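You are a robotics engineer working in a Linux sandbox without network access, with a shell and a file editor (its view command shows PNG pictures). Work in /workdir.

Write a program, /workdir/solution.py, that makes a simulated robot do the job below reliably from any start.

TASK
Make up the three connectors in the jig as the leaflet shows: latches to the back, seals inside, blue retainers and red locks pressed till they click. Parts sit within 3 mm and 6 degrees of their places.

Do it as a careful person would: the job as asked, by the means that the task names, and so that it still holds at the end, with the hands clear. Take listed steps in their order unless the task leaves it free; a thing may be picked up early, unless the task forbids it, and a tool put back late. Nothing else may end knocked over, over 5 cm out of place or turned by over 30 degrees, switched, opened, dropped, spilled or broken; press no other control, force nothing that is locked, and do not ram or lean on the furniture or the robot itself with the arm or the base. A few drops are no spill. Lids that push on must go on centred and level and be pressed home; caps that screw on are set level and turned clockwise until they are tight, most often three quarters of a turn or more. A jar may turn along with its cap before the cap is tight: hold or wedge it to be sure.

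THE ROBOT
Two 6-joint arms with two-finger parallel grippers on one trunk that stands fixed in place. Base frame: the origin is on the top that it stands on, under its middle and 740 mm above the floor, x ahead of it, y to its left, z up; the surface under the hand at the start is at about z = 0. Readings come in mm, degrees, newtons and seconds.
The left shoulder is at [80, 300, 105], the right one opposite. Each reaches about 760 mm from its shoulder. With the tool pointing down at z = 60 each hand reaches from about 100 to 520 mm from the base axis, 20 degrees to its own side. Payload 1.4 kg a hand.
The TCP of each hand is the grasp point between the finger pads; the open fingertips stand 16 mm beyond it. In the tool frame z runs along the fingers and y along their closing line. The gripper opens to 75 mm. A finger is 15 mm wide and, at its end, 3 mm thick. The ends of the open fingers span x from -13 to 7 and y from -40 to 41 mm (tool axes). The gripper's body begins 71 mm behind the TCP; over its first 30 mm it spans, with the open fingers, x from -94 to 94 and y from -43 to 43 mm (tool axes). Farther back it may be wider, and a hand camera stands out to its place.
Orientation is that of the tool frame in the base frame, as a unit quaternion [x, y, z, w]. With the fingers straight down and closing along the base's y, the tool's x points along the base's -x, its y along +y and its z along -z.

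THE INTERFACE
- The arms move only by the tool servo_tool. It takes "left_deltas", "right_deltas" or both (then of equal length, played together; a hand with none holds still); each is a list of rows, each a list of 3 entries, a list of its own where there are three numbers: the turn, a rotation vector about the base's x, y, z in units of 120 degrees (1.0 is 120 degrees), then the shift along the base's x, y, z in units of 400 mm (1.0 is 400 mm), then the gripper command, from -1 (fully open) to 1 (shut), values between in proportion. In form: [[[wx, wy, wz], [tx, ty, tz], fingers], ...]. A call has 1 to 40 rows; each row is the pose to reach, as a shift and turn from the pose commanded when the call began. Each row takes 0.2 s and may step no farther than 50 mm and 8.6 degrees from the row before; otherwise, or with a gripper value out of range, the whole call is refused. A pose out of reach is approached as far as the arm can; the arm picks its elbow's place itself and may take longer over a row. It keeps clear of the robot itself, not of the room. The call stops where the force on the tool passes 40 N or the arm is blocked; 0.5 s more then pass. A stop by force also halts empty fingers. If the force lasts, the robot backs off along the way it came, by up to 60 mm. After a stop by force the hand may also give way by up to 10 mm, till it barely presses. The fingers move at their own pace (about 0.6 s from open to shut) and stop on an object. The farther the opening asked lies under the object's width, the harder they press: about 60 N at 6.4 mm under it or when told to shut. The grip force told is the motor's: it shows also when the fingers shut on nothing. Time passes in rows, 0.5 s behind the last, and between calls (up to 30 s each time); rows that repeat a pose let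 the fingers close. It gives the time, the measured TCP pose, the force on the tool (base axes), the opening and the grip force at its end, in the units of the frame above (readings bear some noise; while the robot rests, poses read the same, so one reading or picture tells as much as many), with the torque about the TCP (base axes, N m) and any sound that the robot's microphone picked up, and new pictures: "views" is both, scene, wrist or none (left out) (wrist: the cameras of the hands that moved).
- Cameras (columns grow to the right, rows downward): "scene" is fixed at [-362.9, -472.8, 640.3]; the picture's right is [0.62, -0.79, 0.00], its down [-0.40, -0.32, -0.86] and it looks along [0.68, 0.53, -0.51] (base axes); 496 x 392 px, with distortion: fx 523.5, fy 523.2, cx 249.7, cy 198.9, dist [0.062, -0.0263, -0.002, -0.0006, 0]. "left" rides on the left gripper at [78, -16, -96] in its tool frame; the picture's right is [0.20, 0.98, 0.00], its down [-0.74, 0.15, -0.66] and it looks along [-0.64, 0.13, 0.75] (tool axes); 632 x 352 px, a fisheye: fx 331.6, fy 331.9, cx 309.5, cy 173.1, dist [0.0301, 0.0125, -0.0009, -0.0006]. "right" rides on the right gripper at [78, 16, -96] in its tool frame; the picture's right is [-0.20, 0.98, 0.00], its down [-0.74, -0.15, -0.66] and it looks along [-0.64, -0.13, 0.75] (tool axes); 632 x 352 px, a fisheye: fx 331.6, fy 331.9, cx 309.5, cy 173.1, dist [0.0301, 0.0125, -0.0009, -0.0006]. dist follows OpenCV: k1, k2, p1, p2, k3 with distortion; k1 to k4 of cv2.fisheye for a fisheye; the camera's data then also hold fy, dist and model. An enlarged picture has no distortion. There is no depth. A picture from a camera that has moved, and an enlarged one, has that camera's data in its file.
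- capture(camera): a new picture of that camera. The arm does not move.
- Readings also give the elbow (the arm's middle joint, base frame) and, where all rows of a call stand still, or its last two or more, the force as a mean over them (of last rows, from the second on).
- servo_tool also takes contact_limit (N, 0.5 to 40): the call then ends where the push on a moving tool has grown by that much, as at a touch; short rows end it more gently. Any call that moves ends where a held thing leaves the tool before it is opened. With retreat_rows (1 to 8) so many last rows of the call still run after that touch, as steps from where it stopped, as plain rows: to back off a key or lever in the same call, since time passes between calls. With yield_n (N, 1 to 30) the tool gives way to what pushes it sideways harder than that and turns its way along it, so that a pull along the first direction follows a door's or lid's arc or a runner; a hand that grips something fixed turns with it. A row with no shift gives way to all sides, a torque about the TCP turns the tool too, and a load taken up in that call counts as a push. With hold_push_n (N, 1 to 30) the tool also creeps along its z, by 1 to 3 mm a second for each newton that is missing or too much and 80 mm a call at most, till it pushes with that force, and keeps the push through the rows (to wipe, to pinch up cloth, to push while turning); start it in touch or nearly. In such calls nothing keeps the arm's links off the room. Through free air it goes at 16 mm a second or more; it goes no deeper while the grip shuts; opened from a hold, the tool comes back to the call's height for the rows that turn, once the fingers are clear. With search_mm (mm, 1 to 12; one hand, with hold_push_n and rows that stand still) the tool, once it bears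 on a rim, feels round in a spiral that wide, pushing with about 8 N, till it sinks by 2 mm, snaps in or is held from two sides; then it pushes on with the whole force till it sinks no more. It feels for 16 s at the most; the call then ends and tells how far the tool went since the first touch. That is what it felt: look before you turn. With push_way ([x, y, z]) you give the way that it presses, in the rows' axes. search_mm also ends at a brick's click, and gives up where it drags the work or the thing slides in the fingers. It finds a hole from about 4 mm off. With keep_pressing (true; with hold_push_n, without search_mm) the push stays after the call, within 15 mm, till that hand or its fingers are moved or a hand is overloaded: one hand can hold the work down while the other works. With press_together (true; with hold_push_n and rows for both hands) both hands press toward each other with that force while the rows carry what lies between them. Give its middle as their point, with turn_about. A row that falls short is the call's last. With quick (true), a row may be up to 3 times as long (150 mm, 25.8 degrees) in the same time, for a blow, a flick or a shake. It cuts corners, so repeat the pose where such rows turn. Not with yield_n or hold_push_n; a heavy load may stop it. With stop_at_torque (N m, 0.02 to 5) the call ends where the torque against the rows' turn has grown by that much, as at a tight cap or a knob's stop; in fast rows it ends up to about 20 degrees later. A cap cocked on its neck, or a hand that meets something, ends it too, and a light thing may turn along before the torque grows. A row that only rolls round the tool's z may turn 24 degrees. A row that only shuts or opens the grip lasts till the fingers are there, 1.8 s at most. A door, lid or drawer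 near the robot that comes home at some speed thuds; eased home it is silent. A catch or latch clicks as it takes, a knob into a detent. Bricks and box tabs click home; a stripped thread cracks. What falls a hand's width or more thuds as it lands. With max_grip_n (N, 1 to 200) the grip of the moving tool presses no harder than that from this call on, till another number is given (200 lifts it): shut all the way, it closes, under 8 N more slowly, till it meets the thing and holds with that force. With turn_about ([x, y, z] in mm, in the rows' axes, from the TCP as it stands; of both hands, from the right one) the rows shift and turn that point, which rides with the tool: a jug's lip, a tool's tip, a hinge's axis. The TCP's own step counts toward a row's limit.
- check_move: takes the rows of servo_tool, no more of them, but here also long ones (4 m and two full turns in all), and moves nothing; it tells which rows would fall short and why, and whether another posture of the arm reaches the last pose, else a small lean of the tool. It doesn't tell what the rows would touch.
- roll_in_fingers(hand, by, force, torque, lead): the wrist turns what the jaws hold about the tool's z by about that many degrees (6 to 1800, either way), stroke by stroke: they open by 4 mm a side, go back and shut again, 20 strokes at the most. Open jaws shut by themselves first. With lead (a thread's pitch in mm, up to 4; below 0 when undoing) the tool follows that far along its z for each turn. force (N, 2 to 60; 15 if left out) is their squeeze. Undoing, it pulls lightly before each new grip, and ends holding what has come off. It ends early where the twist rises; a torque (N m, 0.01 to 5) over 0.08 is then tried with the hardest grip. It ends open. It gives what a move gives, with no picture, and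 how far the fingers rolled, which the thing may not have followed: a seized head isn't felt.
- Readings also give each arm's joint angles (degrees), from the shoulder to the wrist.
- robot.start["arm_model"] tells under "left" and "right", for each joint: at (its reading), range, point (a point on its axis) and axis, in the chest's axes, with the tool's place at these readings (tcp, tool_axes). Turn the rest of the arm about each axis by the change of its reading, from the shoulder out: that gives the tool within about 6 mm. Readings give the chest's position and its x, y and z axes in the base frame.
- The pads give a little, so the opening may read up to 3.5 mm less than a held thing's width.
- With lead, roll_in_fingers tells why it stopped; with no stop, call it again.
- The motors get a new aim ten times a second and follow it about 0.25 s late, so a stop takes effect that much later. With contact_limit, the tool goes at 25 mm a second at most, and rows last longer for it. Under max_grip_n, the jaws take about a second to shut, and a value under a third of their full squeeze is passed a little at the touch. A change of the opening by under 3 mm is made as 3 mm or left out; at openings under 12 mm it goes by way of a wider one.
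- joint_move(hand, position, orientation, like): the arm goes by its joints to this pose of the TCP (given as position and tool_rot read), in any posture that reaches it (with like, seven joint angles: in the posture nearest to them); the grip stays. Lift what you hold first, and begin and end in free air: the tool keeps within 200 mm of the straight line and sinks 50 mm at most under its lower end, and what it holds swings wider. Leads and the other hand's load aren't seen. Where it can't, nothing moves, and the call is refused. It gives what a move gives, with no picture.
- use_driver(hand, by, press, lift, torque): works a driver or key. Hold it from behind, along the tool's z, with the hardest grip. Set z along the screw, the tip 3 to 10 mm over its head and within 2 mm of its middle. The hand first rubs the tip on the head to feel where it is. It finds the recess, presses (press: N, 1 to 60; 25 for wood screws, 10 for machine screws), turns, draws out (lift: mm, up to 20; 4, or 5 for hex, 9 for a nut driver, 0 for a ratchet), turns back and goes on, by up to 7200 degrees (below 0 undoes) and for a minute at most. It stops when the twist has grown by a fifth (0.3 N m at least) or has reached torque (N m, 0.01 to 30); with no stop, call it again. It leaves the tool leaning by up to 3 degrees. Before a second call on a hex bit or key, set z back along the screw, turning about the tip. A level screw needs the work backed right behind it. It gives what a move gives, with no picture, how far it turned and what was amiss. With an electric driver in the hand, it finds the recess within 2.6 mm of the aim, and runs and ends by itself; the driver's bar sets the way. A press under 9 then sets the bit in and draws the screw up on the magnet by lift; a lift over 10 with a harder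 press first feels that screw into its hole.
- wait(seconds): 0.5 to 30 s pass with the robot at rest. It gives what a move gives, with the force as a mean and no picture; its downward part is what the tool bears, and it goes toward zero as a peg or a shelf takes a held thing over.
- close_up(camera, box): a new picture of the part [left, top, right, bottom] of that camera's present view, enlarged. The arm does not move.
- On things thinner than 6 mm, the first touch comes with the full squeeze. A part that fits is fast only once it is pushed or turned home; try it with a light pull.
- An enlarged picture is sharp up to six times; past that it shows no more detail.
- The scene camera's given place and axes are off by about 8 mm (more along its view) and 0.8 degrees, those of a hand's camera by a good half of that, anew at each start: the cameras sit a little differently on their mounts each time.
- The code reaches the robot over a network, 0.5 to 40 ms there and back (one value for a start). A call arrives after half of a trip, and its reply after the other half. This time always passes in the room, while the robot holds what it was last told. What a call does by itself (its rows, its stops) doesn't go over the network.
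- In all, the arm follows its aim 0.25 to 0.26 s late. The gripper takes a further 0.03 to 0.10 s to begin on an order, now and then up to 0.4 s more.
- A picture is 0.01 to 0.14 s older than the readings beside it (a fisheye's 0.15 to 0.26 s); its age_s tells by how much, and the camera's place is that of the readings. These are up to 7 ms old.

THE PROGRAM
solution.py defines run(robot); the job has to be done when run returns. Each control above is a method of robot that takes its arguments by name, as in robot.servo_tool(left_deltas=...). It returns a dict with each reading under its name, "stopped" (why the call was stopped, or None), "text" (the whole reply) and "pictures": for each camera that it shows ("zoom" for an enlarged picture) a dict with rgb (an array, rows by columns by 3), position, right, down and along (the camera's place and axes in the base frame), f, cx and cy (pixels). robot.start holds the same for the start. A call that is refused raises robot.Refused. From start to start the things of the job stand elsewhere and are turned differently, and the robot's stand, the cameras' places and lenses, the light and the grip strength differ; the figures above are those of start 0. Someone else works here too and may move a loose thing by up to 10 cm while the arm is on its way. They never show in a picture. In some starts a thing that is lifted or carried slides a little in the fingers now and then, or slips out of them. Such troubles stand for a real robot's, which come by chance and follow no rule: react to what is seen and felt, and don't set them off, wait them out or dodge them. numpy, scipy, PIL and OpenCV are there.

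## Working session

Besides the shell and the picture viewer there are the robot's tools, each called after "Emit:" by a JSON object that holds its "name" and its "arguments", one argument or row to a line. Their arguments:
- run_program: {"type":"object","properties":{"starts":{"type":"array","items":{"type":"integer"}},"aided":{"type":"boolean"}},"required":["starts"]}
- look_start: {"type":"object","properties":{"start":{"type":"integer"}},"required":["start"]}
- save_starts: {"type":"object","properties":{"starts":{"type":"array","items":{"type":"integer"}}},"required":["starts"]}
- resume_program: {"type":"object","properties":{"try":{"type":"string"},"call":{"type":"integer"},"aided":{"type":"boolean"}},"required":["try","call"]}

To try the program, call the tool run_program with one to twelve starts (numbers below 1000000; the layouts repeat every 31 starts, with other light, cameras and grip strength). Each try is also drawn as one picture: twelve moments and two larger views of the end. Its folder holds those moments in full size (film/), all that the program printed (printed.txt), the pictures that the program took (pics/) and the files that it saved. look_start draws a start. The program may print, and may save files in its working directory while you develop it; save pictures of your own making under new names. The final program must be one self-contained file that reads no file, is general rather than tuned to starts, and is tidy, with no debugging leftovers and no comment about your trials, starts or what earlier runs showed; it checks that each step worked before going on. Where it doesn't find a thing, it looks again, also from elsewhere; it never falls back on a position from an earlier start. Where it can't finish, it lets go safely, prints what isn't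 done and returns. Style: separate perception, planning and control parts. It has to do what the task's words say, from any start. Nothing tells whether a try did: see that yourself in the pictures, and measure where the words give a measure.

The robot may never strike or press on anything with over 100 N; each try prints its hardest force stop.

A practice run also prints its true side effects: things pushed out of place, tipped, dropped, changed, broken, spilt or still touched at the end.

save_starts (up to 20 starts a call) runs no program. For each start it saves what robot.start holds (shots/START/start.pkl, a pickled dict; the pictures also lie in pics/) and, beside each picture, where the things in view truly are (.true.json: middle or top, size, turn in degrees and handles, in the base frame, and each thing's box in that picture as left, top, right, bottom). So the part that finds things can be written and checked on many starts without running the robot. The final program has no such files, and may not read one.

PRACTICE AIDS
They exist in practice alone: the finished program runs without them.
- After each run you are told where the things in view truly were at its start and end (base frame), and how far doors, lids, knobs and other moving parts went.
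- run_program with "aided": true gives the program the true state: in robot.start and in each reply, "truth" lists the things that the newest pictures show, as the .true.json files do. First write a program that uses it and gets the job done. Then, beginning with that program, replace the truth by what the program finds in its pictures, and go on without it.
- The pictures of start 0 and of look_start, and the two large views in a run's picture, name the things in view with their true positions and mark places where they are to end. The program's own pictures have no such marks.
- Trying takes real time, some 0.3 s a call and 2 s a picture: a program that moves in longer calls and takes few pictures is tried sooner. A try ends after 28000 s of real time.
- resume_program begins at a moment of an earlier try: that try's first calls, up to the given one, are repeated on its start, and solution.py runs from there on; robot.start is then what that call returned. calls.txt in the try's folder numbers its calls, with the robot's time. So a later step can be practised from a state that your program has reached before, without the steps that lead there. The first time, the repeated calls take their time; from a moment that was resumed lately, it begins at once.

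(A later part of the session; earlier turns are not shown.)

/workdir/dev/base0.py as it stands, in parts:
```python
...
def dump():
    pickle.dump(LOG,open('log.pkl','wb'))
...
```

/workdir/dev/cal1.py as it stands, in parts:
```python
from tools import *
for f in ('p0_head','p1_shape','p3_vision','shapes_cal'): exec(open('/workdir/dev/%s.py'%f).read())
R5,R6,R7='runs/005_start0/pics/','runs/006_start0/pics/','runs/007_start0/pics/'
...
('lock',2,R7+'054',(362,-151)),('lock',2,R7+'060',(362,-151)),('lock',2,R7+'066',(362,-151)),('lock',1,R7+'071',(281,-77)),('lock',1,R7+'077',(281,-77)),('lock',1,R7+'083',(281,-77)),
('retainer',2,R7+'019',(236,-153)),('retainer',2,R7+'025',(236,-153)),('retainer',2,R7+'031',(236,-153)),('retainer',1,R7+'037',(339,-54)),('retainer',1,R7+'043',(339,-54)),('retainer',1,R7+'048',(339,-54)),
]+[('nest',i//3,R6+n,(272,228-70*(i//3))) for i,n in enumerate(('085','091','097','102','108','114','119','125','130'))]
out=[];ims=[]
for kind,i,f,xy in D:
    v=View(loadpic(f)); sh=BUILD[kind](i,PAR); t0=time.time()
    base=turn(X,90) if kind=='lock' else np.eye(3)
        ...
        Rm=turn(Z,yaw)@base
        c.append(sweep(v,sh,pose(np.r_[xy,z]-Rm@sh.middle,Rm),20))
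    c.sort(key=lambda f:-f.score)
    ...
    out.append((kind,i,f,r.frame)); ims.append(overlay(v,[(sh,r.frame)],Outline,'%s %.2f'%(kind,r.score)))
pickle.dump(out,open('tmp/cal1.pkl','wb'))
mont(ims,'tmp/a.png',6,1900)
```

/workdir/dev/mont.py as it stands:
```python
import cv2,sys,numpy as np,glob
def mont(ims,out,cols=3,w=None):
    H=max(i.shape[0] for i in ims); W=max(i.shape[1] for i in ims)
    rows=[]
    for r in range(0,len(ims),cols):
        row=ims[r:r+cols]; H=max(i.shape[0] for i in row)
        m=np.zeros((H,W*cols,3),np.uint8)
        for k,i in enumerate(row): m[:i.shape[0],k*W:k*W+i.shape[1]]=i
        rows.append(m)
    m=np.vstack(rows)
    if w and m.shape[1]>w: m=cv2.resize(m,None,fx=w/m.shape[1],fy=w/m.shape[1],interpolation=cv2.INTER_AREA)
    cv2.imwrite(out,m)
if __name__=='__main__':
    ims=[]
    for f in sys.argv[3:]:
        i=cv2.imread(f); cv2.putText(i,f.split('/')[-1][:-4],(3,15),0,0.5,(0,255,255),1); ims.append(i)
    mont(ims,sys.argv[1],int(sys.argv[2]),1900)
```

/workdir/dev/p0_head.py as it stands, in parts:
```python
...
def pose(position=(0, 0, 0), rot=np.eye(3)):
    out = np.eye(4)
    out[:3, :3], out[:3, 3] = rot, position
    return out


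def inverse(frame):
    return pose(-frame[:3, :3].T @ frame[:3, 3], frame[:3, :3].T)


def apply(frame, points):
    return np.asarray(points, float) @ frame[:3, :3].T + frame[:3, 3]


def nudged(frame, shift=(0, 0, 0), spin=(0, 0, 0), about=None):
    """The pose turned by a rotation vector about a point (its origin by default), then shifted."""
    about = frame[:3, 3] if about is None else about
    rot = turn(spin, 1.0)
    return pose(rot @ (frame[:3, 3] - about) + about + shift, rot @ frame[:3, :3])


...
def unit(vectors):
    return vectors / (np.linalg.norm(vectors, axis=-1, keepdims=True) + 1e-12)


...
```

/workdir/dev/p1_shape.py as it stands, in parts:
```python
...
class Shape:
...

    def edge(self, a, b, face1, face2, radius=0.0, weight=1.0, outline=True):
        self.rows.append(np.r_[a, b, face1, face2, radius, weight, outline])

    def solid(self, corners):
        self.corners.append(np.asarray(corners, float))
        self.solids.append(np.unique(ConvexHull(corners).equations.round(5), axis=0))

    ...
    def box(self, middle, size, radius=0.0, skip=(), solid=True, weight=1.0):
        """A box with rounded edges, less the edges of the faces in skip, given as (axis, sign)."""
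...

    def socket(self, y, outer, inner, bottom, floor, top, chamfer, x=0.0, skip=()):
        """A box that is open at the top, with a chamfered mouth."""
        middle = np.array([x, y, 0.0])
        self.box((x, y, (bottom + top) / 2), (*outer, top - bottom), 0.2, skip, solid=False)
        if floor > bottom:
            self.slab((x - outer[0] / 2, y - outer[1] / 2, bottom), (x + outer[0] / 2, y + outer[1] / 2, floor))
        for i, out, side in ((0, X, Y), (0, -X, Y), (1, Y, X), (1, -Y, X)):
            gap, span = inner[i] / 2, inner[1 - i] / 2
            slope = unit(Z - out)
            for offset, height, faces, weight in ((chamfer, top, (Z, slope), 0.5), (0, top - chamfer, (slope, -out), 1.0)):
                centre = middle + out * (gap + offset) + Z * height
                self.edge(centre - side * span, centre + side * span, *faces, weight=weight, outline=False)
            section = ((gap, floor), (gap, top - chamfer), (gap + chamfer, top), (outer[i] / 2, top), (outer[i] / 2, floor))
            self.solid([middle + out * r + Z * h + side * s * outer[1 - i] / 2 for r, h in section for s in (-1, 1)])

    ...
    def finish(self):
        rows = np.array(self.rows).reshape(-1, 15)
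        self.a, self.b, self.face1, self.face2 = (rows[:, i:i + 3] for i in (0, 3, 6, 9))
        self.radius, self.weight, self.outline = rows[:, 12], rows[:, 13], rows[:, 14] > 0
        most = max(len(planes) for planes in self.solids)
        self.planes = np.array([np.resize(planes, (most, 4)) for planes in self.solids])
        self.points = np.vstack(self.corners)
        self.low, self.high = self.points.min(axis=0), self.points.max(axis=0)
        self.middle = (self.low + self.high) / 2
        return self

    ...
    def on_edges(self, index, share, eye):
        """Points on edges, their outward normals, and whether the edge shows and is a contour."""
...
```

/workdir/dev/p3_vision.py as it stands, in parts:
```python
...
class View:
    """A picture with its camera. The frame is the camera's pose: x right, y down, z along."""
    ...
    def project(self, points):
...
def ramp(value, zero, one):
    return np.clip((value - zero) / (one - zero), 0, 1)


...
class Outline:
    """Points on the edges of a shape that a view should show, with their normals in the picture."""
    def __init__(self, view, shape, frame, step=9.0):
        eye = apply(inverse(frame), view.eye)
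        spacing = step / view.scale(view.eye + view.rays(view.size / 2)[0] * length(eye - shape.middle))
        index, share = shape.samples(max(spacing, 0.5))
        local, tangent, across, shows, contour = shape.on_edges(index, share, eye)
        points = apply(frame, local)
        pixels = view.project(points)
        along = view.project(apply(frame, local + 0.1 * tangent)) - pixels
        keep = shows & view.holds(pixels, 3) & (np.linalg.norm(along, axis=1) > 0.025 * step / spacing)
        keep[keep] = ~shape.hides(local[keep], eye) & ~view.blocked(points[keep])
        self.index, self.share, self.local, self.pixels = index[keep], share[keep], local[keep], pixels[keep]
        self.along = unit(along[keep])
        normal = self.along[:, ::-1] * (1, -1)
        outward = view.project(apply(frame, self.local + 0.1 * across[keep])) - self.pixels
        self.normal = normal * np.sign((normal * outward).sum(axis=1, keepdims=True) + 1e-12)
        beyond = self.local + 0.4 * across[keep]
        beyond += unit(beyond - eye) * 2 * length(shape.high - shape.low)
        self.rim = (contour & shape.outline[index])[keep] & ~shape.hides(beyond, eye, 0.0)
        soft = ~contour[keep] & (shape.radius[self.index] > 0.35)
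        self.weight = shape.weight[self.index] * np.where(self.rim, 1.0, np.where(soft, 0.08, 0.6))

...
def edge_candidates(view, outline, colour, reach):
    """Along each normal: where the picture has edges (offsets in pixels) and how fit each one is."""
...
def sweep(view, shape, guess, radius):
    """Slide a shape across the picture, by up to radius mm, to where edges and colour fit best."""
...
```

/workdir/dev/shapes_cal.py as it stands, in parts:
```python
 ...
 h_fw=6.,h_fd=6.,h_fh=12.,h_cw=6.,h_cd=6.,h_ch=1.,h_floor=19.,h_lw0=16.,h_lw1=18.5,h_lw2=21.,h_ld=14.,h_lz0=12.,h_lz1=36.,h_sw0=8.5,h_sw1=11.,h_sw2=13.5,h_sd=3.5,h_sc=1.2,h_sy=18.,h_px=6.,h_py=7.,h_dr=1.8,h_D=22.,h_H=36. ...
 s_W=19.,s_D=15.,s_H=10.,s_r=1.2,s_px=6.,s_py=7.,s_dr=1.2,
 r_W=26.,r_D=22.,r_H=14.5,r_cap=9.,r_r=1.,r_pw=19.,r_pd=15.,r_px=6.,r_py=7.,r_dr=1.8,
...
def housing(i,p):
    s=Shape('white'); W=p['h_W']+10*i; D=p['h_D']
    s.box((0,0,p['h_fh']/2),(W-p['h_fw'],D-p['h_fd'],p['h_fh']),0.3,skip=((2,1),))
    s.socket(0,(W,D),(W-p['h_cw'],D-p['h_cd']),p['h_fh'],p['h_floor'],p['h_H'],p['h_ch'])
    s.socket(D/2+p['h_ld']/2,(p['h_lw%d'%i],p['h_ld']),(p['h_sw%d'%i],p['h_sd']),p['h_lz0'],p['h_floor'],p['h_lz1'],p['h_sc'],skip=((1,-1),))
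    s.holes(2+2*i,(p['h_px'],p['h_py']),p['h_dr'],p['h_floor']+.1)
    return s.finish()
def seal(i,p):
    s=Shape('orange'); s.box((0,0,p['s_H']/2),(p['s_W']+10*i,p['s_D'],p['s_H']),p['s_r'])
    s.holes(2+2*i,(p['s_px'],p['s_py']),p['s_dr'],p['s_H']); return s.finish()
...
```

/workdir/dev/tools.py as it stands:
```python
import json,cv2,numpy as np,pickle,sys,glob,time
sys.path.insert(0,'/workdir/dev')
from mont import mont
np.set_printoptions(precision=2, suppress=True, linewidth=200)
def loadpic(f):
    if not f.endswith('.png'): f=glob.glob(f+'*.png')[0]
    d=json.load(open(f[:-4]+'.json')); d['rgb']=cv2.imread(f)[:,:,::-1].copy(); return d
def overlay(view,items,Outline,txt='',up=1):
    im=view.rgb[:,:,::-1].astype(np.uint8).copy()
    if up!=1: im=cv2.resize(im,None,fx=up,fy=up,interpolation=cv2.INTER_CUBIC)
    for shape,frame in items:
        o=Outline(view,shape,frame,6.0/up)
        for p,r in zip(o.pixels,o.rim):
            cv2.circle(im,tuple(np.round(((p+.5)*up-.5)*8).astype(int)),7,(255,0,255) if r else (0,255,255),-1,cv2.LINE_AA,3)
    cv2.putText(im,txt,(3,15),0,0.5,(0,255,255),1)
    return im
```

View /workdir/tmp/a.png

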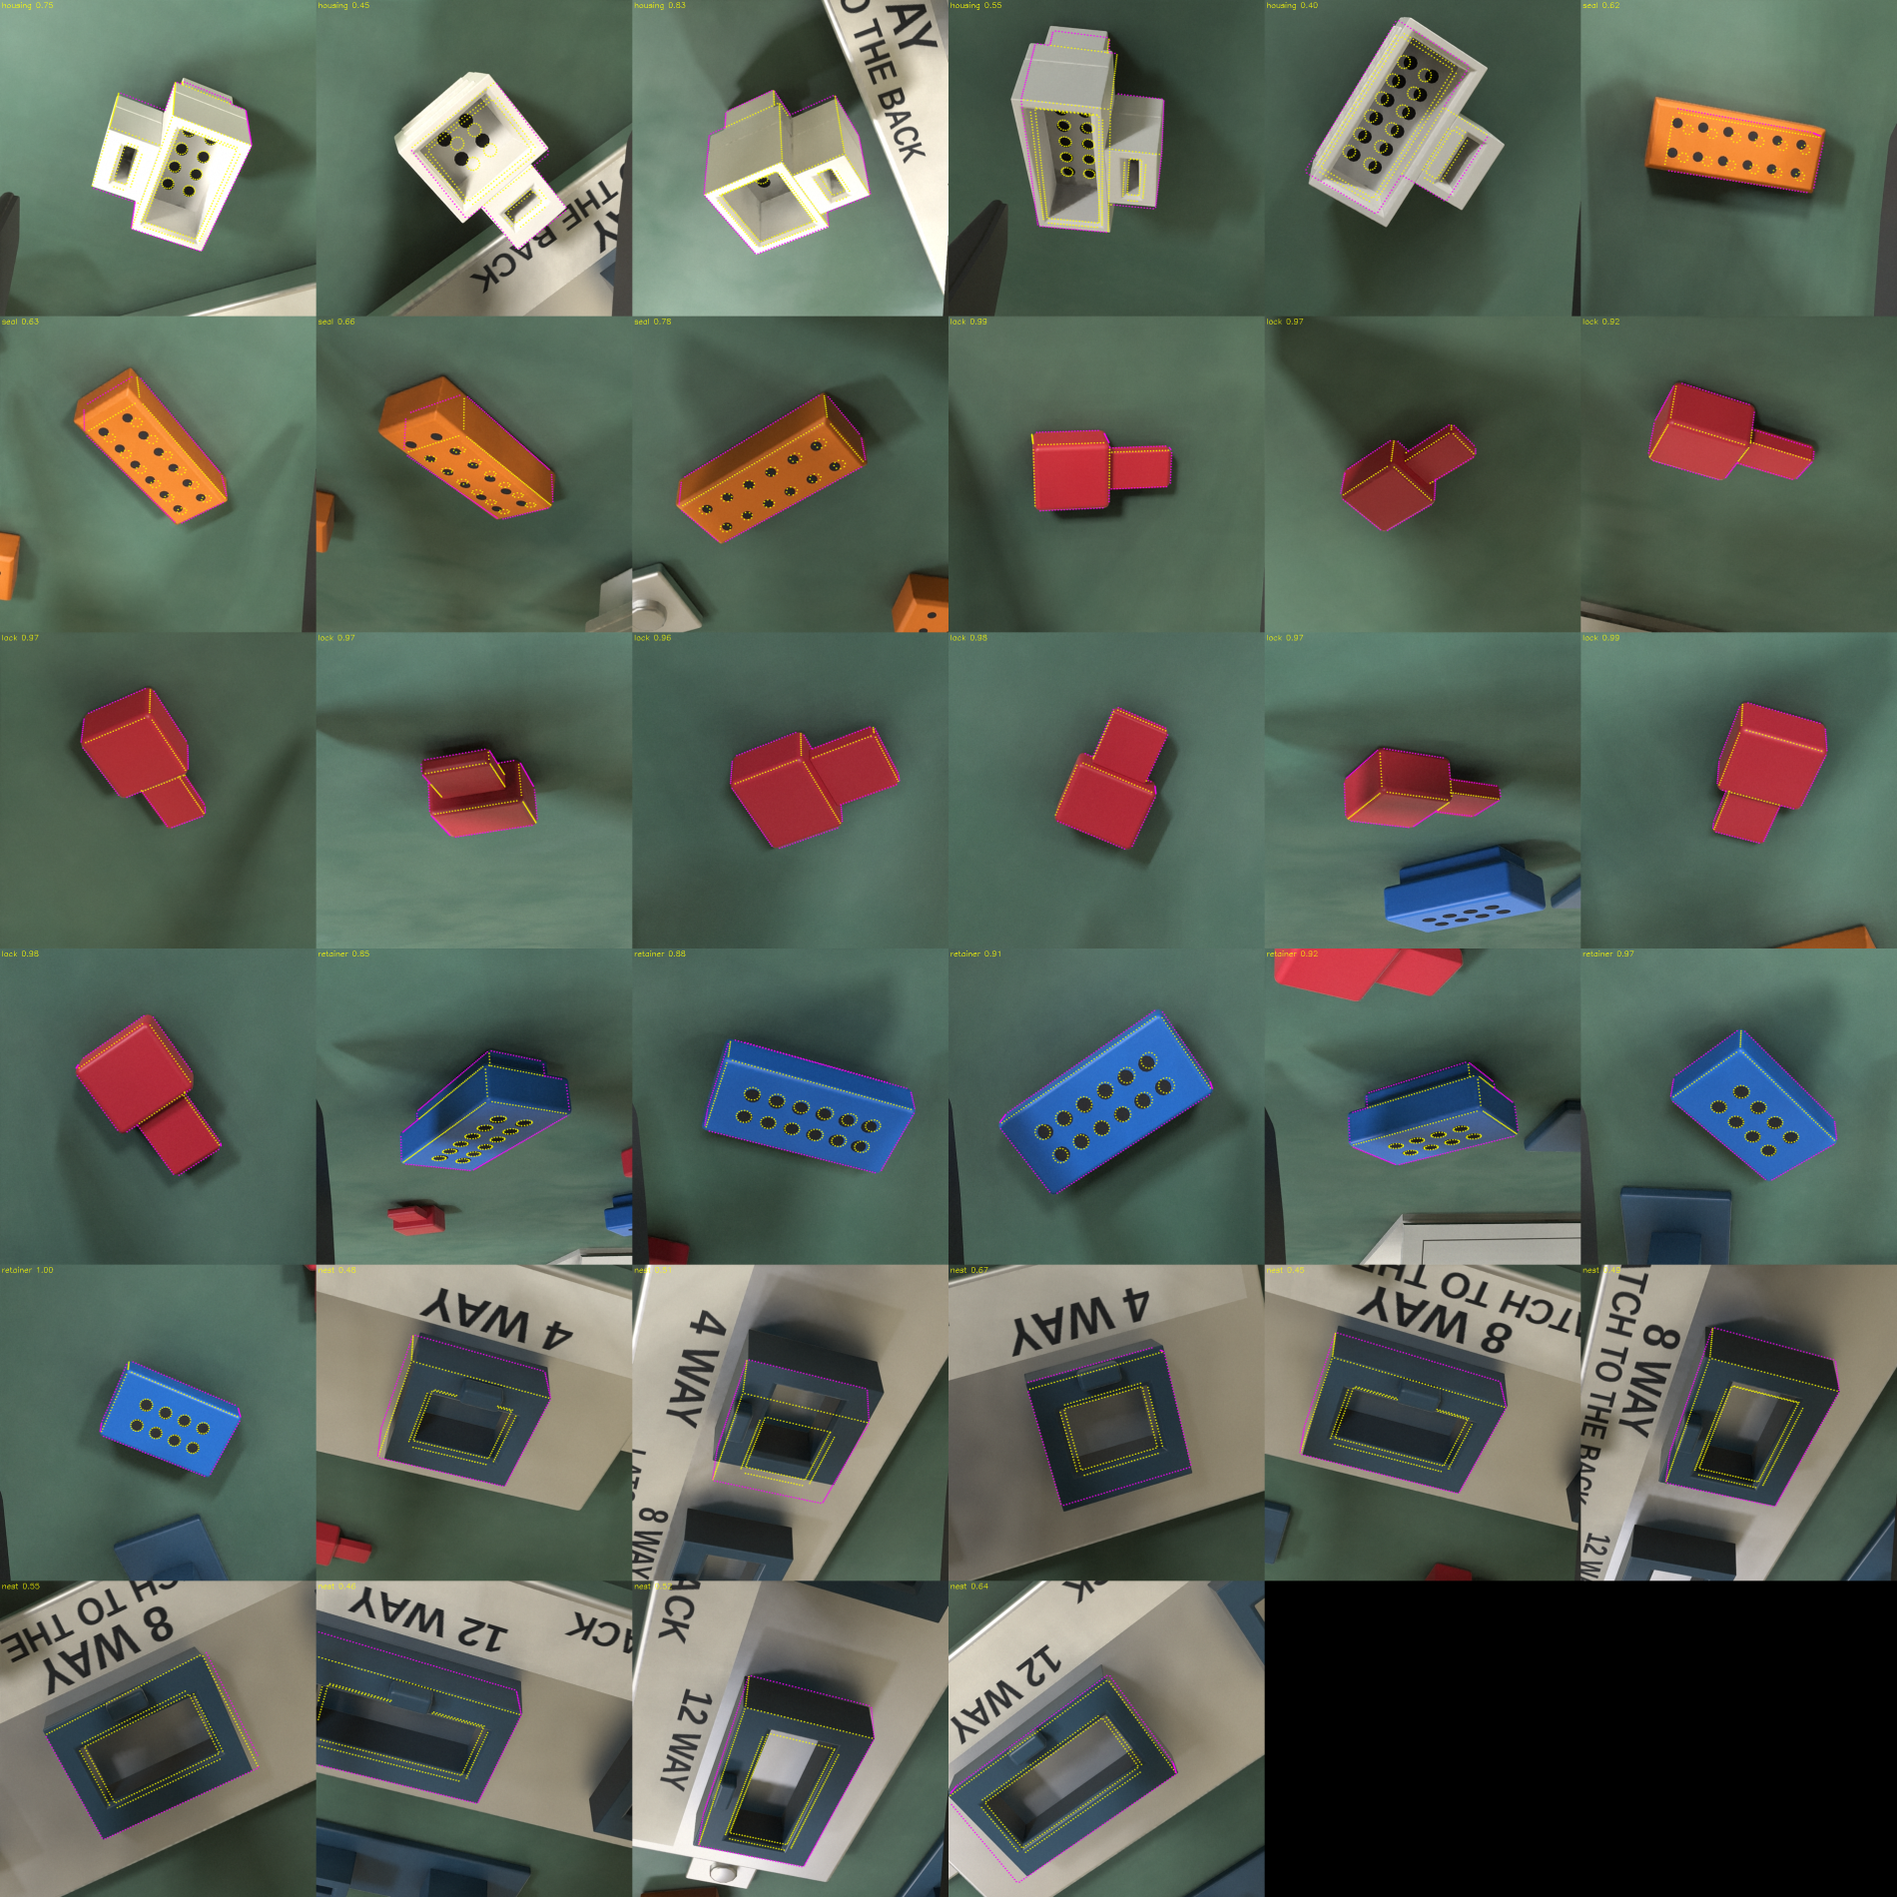

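```bash
cd /workdir; python3 - <<'EOF'
s=open('dev/cal1.py').read()
s=s.replace("        c.append(sweep(v,sh,pose(np.r_[xy,z]-Rm@sh.middle,Rm),20))","        for dd in (-18,-12,-6,0,6):\n            m=np.r_[xy,z]; c.append(sweep(v,sh,pose(m+unit(m-v.eye)*dd-Rm@sh.middle,Rm),20))")
s=s.replace("c[:3]","c[:6]").replace("out=[];ims=[]","out=[];ims=[]\nimport os\nif os.path.exists('tmp/par.json'): PAR.update(json.load(open('tmp/par.json')))")
open('dev/cal1.py','w').write(s)
EOF
cat > dev/cal2.py <<'EOF'
from tools import *
import os
for f in ('p0_head','p1_shape','p3_vision','shapes_cal'): exec(open('/workdir/dev/%s.py'%f).read())
if os.path.exists('tmp/par.json'): PAR.update(json.load(open('tmp/par.json')))
from scipy.optimize import least_squares
def calibrate(items,names,spans=(20,14,10,8,6,4,3,3),build=BUILD):
    # items: (kind,i,view,frame)
    frames=[it[3] for it in items]
    for span in spans:
        sets=[]
        for (kind,i,v,_),fr in zip(items,frames):
            sh=build[kind](i,PAR); o=Outline(v,sh,fr,5.0); sets.append((o,*edge_candidates(v,o,sh.colour,span)))
        for sigma in np.geomspace(span/2,max(span/6,.7),4):
            n=len(names); N=n+6*len(items); H=np.zeros((N,N)); g=np.zeros(N)
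            shapes={}
            def S(kind,i,k):
                if (kind,i,k) not in shapes:
                    p=dict(PAR)
                    if k is not None: p[names[k]]+=0.01
                    shapes[kind,i,k]=build[kind](i,p)
                return shapes[kind,i,k]
            sc=[]
            for j,((kind,i,v,_),fr,(o,off,fit)) in enumerate(zip(items,frames,sets)):
                eye=apply(inverse(fr),v.eye)
                def res(sh,fr): return ((v.project(apply(fr,sh.on_edges(o.index,o.share,eye)[0]))-o.pixels)*o.normal).sum(1)
                sh=S(kind,i,None); r0=res(sh,fr); J=np.zeros((len(r0),N))
                for k in range(n): J[:,k]=(res(S(kind,i,k),fr)-r0)/.01
                for k in range(6):
                    e=np.zeros(6); e[k]=.01; J[:,n+6*j+k]=(res(sh,nudged(fr,e[:3],e[3:]))-r0)/.01
                gaps=off-r0[:,None]; odds=fit*np.exp(-.5*(gaps/sigma)**2); t=odds.sum(1); gap=(odds*gaps).sum(1)/(t+1e-9); w=o.weight*t/(t+.15)/sigma**2
                H+=J.T@(J*w[:,None]); g+=J.T@(w*gap)
                near=(fit*np.exp(-.5*(gaps/1.5)**2)).max(1); sc.append((o.weight*ramp(near,.05,.3)).sum()/o.weight.sum())
            H+=np.diag(np.r_[np.ones(n)*1.0,np.ones(N-n)*0.02])
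            d=np.linalg.solve(H,g)
            for k in range(n): PAR[names[k]]=round(PAR[names[k]]+d[k],3)
            frames=[nudged(fr,d[n+6*j:n+6*j+3],d[n+6*j+3:n+6*j+6]) for j,fr in enumerate(frames)]
    sd=np.sqrt(np.diag(np.linalg.inv(H)))
    print(' '.join('%s=%.2f(%.2f)'%(k,PAR[k],s) for k,s in zip(names,sd))); print(np.array(sc))
    return frames
if __name__=='__main__':
    D=pickle.load(open('tmp/cal1.pkl','rb')); ims=[]
    for kind,pre,fixed in (('housing','h_',('h_W','h_sy')),('seal','s_',('s_px',)),('retainer','r_',('r_px',)),('lock','l_',('l_L',)),('nest','n_',('n_x0','n_x2','n_y'))):
        if len(sys.argv)>1 and kind not in sys.argv[1:]: continue
        items=[(k,i,View(loadpic(f)),fr) for k,i,f,fr in D if k==kind]
        fr=calibrate(items,[k for k in PAR if k.startswith(pre) and k not in fixed])
        for (k,i,v,_),f in zip(items,fr):
            print(k,i,apply(f,BUILD[k](i,PAR).middle),f[:3,1 if kind=='lock' else 2][:2]*57.3); ims.append(overlay(v,[(BUILD[k](i,PAR),f)],Outline))
    json.dump(PAR,open('tmp/par.json','w')); pickle.dump(ims,open('tmp/ims.pkl','wb'))
EOF
python3 dev/cal1.py >/dev/null; python3 dev/cal2.py >/dev/null;  python3 dev/cal1.py > /dev/null; python3 dev/cal2.py
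```

```text
h_fw=3.59(0.07) h_fd=5.97(0.03) h_fh=11.62(0.07) h_cw=6.02(0.02) h_cd=6.03(0.02) h_ch=0.97(0.01) h_floor=19.19(0.07) h_lw0=15.20(0.03) h_lw1=17.44(0.04) h_lw2=19.67(0.03) h_ld=14.03(0.01) h_lz0=11.76(0.07) h_lz1=35.14(0.08) h_sw0=8.69(0.06) h_sw1=11.04(0.09) h_sw2=13.09(0.06) h_sd=3.97(0.02) h_sc=1.02(0.02) h_px=5.67(0.01) h_py=6.61(0.03) h_dr=1.78(0.01) h_D=22.05(0.01) h_H=35.12(0.07)
[0.87 0.86 0.92 0.91 0.93]
housing 1 [152.19 235.78  29.3 ] [ 1.8  -0.12]
housing 0 [204.25 123.27  38.73] [5.57 2.85]
housing 0 [211.61 131.37  28.38] [ 1.98 -0.43]
housing 2 [198.95 401.61  22.73] [ 2.67 -1.35]
housing 2 [212.14 403.21  36.43] [-1.14  3.14]
s_W=22.92(0.07) s_D=17.54(0.06) s_H=10.54(0.04) s_r=3.16(0.07) s_py=7.03(0.02) s_dr=1.20(0.01)
[0.61 0.98 1.   1.  ]
seal 2 [239.24 336.2   15.34] [7.06 5.21]
seal 2 [239.44 331.79   6.71] [ 2.78 -0.52]
seal 2 [238.93 331.82   5.15] [ 3.27 -1.76]
seal 2 [238.59 336.88   6.77] [2.46 0.21]
r_W=28.34(0.06) r_D=23.19(0.04) r_H=14.54(0.03) r_cap=9.45(0.03) r_r=1.58(0.05) r_pw=21.05(0.06) r_pd=15.85(0.05) r_py=6.93(0.02) r_dr=1.93(0.01)
[0.92 0.98 0.99 0.96 0.93 0.97]
retainer 2 [ 239.48 -151.67    7.3 ] [ 1.49 -1.74]
retainer 2 [ 231.75 -154.3     6.61] [ 0.81 -0.82]
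retainer 2 [ 234.56 -154.26    8.  ] [0.37 1.64]
retainer 1 [343.01 -51.     6.84] [ 1.33 -1.92]
retainer 1 [334.69 -55.11   6.54] [0.03 0.23]
retainer 1 [334.44 -54.67   4.2 ] [ 1.08 -0.04]
l_w0=14.22(0.03) l_w1=16.65(0.03) l_w2=18.58(0.03) l_t=9.16(0.04) l_h=15.17(0.03) l_tw0=8.27(0.04) l_tw1=10.56(0.02) l_tw2=12.67(0.03) l_tt=3.60(0.05) l_r=1.29(0.07) l_tr=0.71(0.08)
[1.   0.97 0.97 0.97 0.97 0.96 0.98 0.97 0.98 0.99]
lock 0 [357.85 206.08  19.65] [-0.63  2.53]
lock 0 [358.21 210.96  12.61] [ 0.9  -0.89]
lock 0 [353.86 204.25   4.84] [ 1.74 -2.39]
lock 0 [358.68 197.28  12.26] [2.04 1.24]
lock 2 [ 358.19 -151.6     6.03] [ 1.94 -1.59]
lock 2 [ 356.6  -156.37    8.29] [ 1.56 -0.42]
lock 2 [ 356.35 -153.66   10.21] [-0.29  1.12]
lock 1 [279.52 -76.67   6.09] [ 1.99 -1.83]
lock 1 [276.87 -81.61   7.85] [ 1.53 -0.38]
lock 1 [278.32 -78.62  12.14] [-3.31 -0.51]
n_ow=34.66(0.08) n_od=34.66(0.07) n_iw=22.79(0.06) n_id=16.76(0.03) n_h=12.76(0.03) n_c=1.07(0.01)
[0.83 0.73 0.84 0.98 0.69 0.83 0.97 0.76 0.74]
nest 0 [264.49 223.77  29.95] [ 1.87 -0.41]
nest 0 [271.18 236.56  29.34] [ 1.8  -0.39]
nest 0 [269.36 228.05  38.03] [3.79 2.43]
nest 1 [264.99 150.98  30.31] [ 1.44 -0.8 ]
nest 1 [272.02 163.32  29.94] [ 1.69 -0.47]
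nest 1 [268.28 156.47  36.85] [3.76 1.15]
nest 2 [263.6   66.39  30.55] [ 1.28 -0.49]
nest 2 [270.12  78.71  31.07] [ 1.46 -0.53]
nest 2 [267.2   75.44  37.46] [3.27 0.77]
```

```bash
cd /workdir; python3 - <<'EOF'
import json
s=open('dev/shapes_cal.py').read()
s=s.replace("h_px=6.","h_px0=6.67,h_px1=6.,h_px2=5.71").replace("s_px=6.","s_px0=6.4,s_px1=5.8,s_px2=5.55").replace("r_px=6.","r_px0=6.67,r_px1=6.,r_px2=5.71")
for k in 'hsr': s=s.replace("p['%s_px']"%k,"p['%s_px%%d'%%i]"%k)
open('dev/shapes_cal.py','w').write(s)
p=json.load(open('tmp/par.json'))
p={k:v for k,v in p.items() if k[0] in 'hln' and k!='h_px'}
p.update(s_py=6.5,s_dr=1.1,s_W=19.4,s_D=15.4,s_r=1.5,r_py=6.6)
json.dump(p,open('tmp/par.json','w'))
s=open('dev/cal2.py').read().replace("('s_px',)","('s_W',)").replace("('r_px',)","('r_W',)")
open('dev/cal2.py','w').write(s)
EOF
python3 dev/cal1.py >/dev/null; python3 dev/cal2.py >/dev/null;  python3 dev/cal1.py > /dev/null; python3 dev/cal2.py | grep -v "^lock\|^nest"; python3 -c "
import sys; sys.path.insert(0,'dev')
from tools import *
ims=pickle.load(open('tmp/ims.pkl','rb')); mont([ims[i] for i in (2,3,5,6,26,29)],'tmp/a.png',3)"
```

```text
h_fw=3.62(0.07) h_fd=5.97(0.03) h_fh=11.65(0.07) h_cw=6.03(0.02) h_cd=6.03(0.02) h_ch=0.97(0.01) h_floor=19.19(0.07) h_lw0=15.16(0.02) h_lw1=17.44(0.04) h_lw2=19.67(0.03) h_ld=14.03(0.01) h_lz0=11.79(0.07) h_lz1=35.19(0.08) h_sw0=8.76(0.06) h_sw1=11.05(0.09) h_sw2=13.10(0.06) h_sd=3.98(0.02) h_sc=1.01(0.02) h_px0=6.98(0.05) h_px1=5.98(0.03) h_px2=5.65(0.01) h_py=6.61(0.02) h_dr=1.79(0.01) h_D=22.06(0.01) h_H=35.16(0.07)
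[0.87 0.88 0.93 0.91 0.93]
housing 1 [152.2  235.78  29.24] [ 1.82 -0.14]
housing 0 [204.28 123.77  38.56] [5.53 1.19]
housing 0 [211.6  131.36  28.35] [ 1.99 -0.43]
housing 2 [198.98 401.62  22.69] [ 2.64 -1.35]
housing 2 [212.15 403.23  36.39] [-1.18  3.1 ]
s_D=16.10(0.04) s_H=9.67(0.03) s_r=2.89(0.06) s_px0=6.40(1.00) s_px1=5.80(1.00) s_px2=5.51(0.01) s_py=6.46(0.02) s_dr=1.10(0.01)
[0.61 0.98 1.   1.  ]
seal 2 [238.78 334.76  26.68] [7.05 5.21]
seal 2 [235.76 324.99  16.47] [ 2.78 -0.52]
seal 2 [233.06 322.46  11.87] [ 3.28 -1.75]
seal 2 [231.42 341.24  17.24] [2.47 0.21]
r_D=22.00(0.02) r_H=13.73(0.02) r_cap=9.06(0.02) r_r=1.56(0.04) r_pw=19.16(0.05) r_pd=15.20(0.04) r_px0=6.67(1.00) r_px1=5.97(0.01) r_px2=5.66(0.01) r_py=6.57(0.02) r_dr=1.82(0.01)
[0.92 0.98 0.99 0.98 0.97 0.99]
retainer 2 [ 231.72 -153.27   10.51] [ 1.24 -2.03]
retainer 2 [ 231.82 -159.57   13.15] [ 0.89 -0.89]
retainer 2 [ 232.39 -154.92   16.05] [0.25 1.69]
retainer 1 [334.03 -53.03  10.74] [ 1.65 -1.66]
retainer 1 [334.74 -60.87  13.62] [ 1.14 -0.02]
retainer 1 [332.81 -58.81  15.29] [0.97 0.72]
l_w0=14.22(0.03) l_w1=16.65(0.03) l_w2=18.59(0.03) l_t=9.16(0.04) l_h=15.16(0.03) l_tw0=8.27(0.04) l_tw1=10.56(0.02) l_tw2=12.67(0.03) l_tt=3.60(0.05) l_r=1.29(0.07) l_tr=0.70(0.08)
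[1.   0.97 0.97 0.97 0.97 0.96 0.98 0.97 0.98 0.99]
n_ow=34.66(0.08) n_od=34.67(0.07) n_iw=22.79(0.06) n_id=16.76(0.03) n_h=12.76(0.03) n_c=1.07(0.01)
[0.83 0.73 0.84 0.98 0.69 0.83 0.98 0.76 0.74]
```

View /workdir/tmp/a.png

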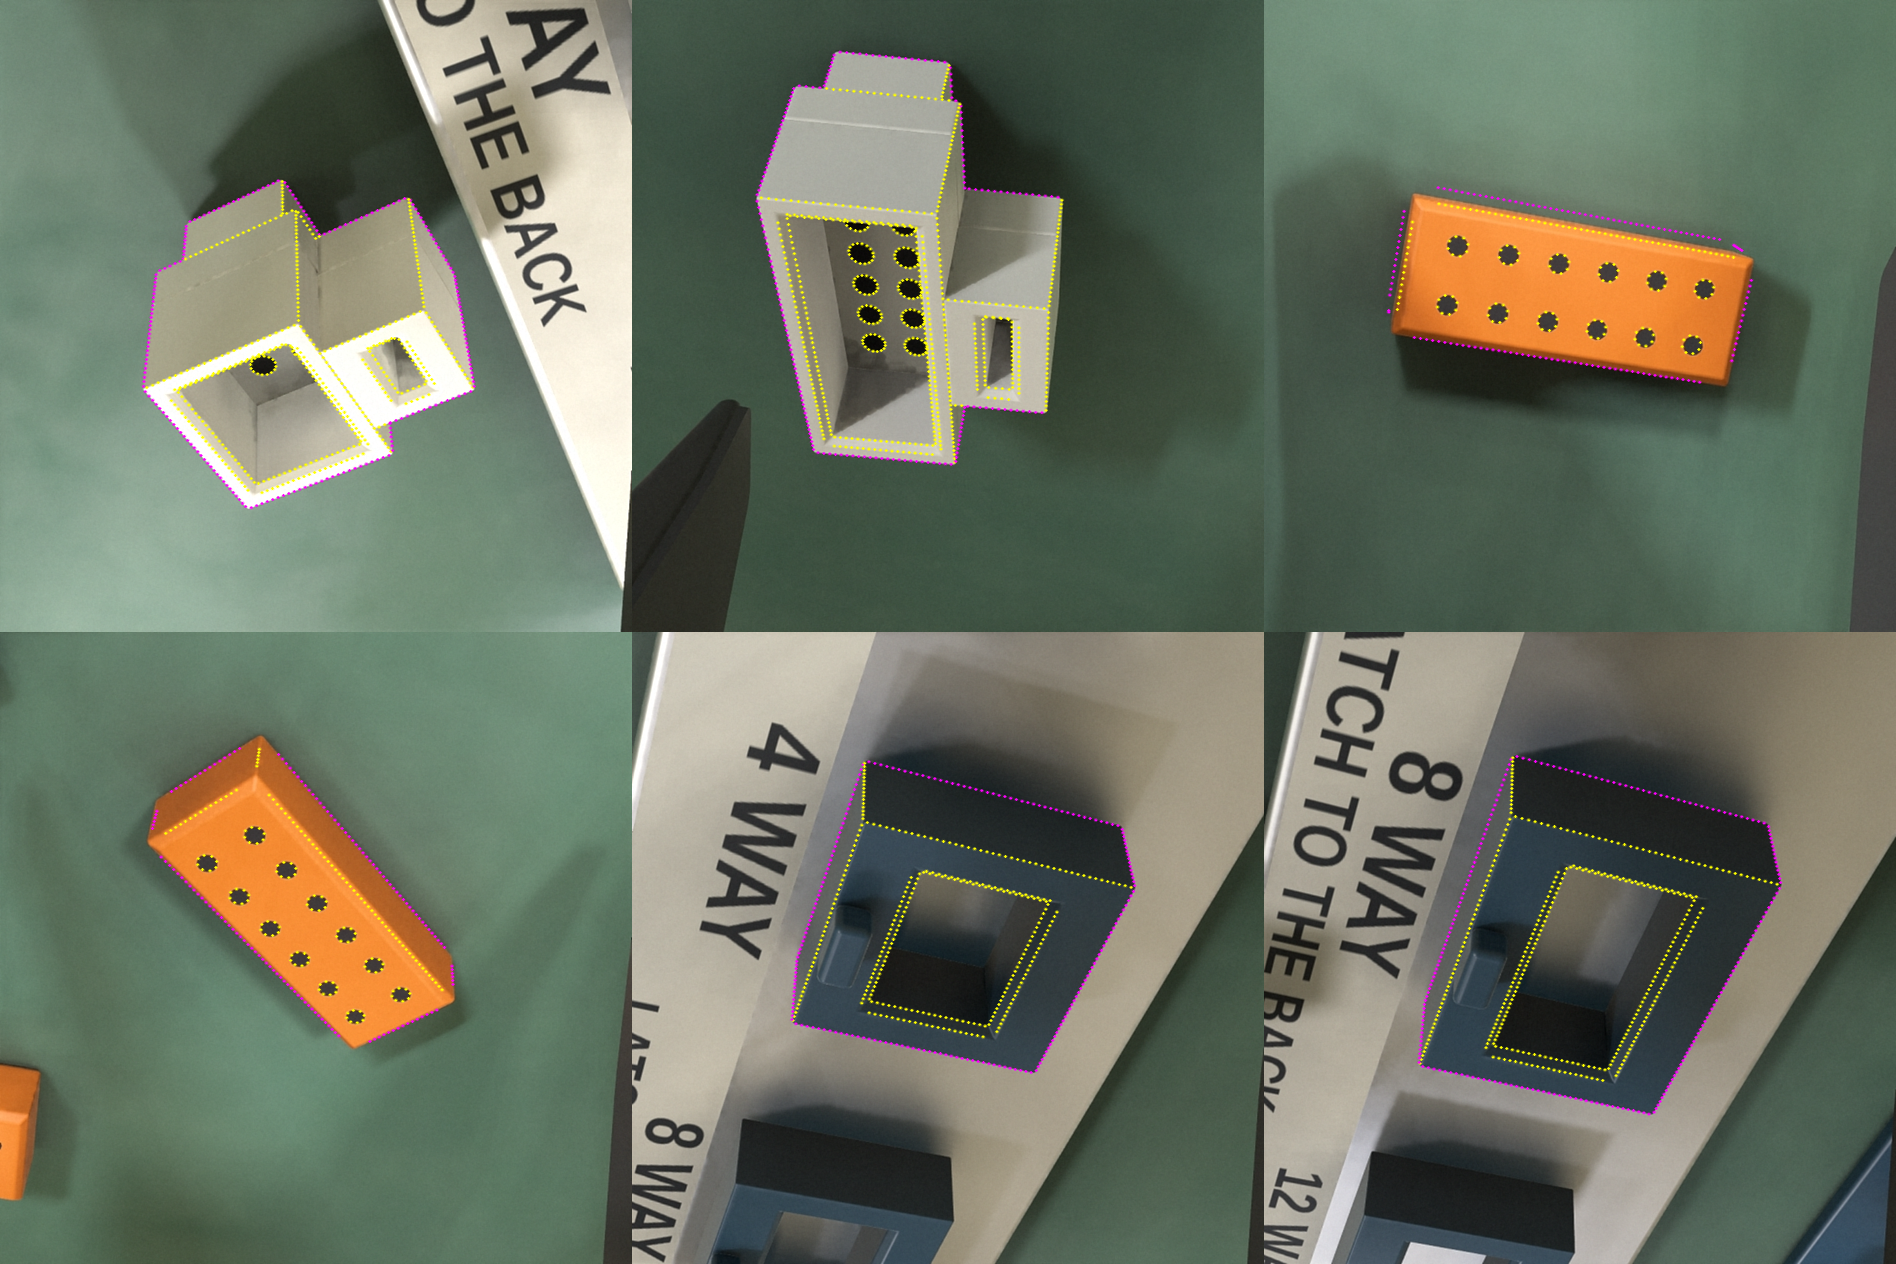

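```bash
cd /workdir; python3 - <<'EOF'
import json
s=open('dev/p1_shape.py').read()
s=s.replace('''    def socket(self''','''    def loft(self, sections):
        """A convex block through rectangles, each given as (width, depth, height), from the bottom up."""
        signs = np.array([[1, 1], [-1, 1], [-1, -1], [1, -1]])
        rings = np.array([np.c_[signs * (w / 2, d / 2), np.full(4, h)] for w, d, h in sections])
        faces = unit(np.cross(np.roll(rings, -1, axis=1)[:-1] - rings[:-1], rings[1:] - rings[:-1]))
        faces = np.concatenate([np.tile(-Z, (1, 4, 1)), faces, np.tile(Z, (1, 4, 1))])
        for level, ring in enumerate(rings):
            for i in range(4):
                self.edge(ring[i], ring[(i + 1) % 4], faces[level, i], faces[level + 1, i], 0.0, soft=True)
                if level:
                    self.edge(rings[level - 1, i], ring[i], faces[level, i - 1], faces[level, i], 0.0, soft=True)
        self.solid(rings.reshape(-1, 3))

    def socket(self''')
s=s.replace("weight=1.0, outline=True):\n        self.rows.append(np.r_[a, b, face1, face2, radius, weight, outline])","weight=1.0, outline=True, soft=False):\n        self.rows.append(np.r_[a, b, face1, face2, radius, weight, outline, soft or radius > 0.35])")
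s=s.replace("reshape(-1, 15)","reshape(-1, 16)").replace("self.radius, self.weight, self.outline = rows[:, 12], rows[:, 13], rows[:, 14] > 0","self.radius, self.weight, self.outline, self.soft = rows[:, 12], rows[:, 13], rows[:, 14] > 0, rows[:, 15] > 0")
open('dev/p1_shape.py','w').write(s)
s=open('dev/p3_vision.py').read()
s=s.replace("(shape.radius[self.index] > 0.35)","shape.soft[self.index]")
open('dev/p3_vision.py','w').write(s)
s=open('dev/shapes_cal.py').read()
s=s.replace("s.box((0,0,p['s_H']/2),(p['s_W']+10*i,p['s_D'],p['s_H']),p['s_r'])","W,D,H=p['s_W']+10*i,p['s_D'],p['s_H']; s.loft([(W-2*p['s_c0'],D-2*p['s_c0'],0),(W,D,p['s_z0']),(W,D,H-p['s_z1']),(W-2*p['s_c1'],D-2*p['s_c1'],H)])")
s=s.replace("s_r=1.2,","s_c0=1.2,s_z0=1.2,s_c1=1.2,s_z1=1.2,h_fr=0.8,").replace("p['h_fh']),0.3,","p['h_fh']),p['h_fr'],")
open('dev/shapes_cal.py','w').write(s)
p=json.load(open('tmp/par.json')); p.pop('s_r'); p.update(s_D=15.4,s_H=10)
json.dump(p,open('tmp/par.json','w'))
EOF
python3 dev/cal1.py >/dev/null; python3 dev/cal2.py housing seal >/dev/null;  python3 dev/cal1.py > /dev/null; python3 dev/cal2.py housing seal; python3 -c "
import sys; sys.path.insert(0,'dev')
from tools import *
ims=pickle.load(open('tmp/ims.pkl','rb')); mont([ims[i][100:500,60:600] for i in (5,6,7,8)],'tmp/a.png',2)"
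```

```text
h_fw=3.70(0.13) h_fd=6.02(0.09) h_fh=11.63(0.08) h_cw=6.03(0.02) h_cd=6.03(0.02) h_ch=0.97(0.01) h_floor=19.17(0.08) h_lw0=15.16(0.02) h_lw1=17.43(0.04) h_lw2=19.67(0.03) h_ld=14.03(0.01) h_lz0=11.77(0.08) h_lz1=35.16(0.09) h_sw0=8.76(0.06) h_sw1=11.05(0.09) h_sw2=13.09(0.06) h_sd=3.98(0.02) h_sc=1.01(0.02) h_px0=6.98(0.05) h_px1=5.98(0.03) h_px2=5.65(0.01) h_py=6.61(0.02) h_dr=1.79(0.01) h_D=22.06(0.01) h_H=35.15(0.08) h_fr=0.18(0.19)
[0.87 0.88 0.93 0.91 0.93]
housing 1 [152.19 235.78  29.24] [ 1.83 -0.14]
housing 0 [204.28 123.77  38.55] [5.53 1.19]
housing 0 [211.6  131.36  28.34] [ 1.99 -0.42]
housing 2 [198.98 401.62  22.67] [ 2.64 -1.35]
housing 2 [212.15 403.23  36.38] [-1.18  3.1 ]
s_D=15.19(0.02) s_H=10.19(0.69) s_c0=1.20(1.00) s_z0=0.96(0.69) s_c1=1.02(0.01) s_z1=1.18(0.02) s_px0=6.40(1.00) s_px1=5.80(1.00) s_px2=5.71(0.01) s_py=6.64(0.02) s_dr=1.13(0.01)
[0.98 0.99 0.98 1.  ]
seal 2 [239.37 335.33  22.85] [2.21 4.27]
seal 2 [237.04 327.3   13.07] [ 1.98 -0.12]
seal 2 [236.35 327.69   8.04] [ 3.78 -1.86]
seal 2 [234.28 339.57  13.11] [1.74 0.12]
```

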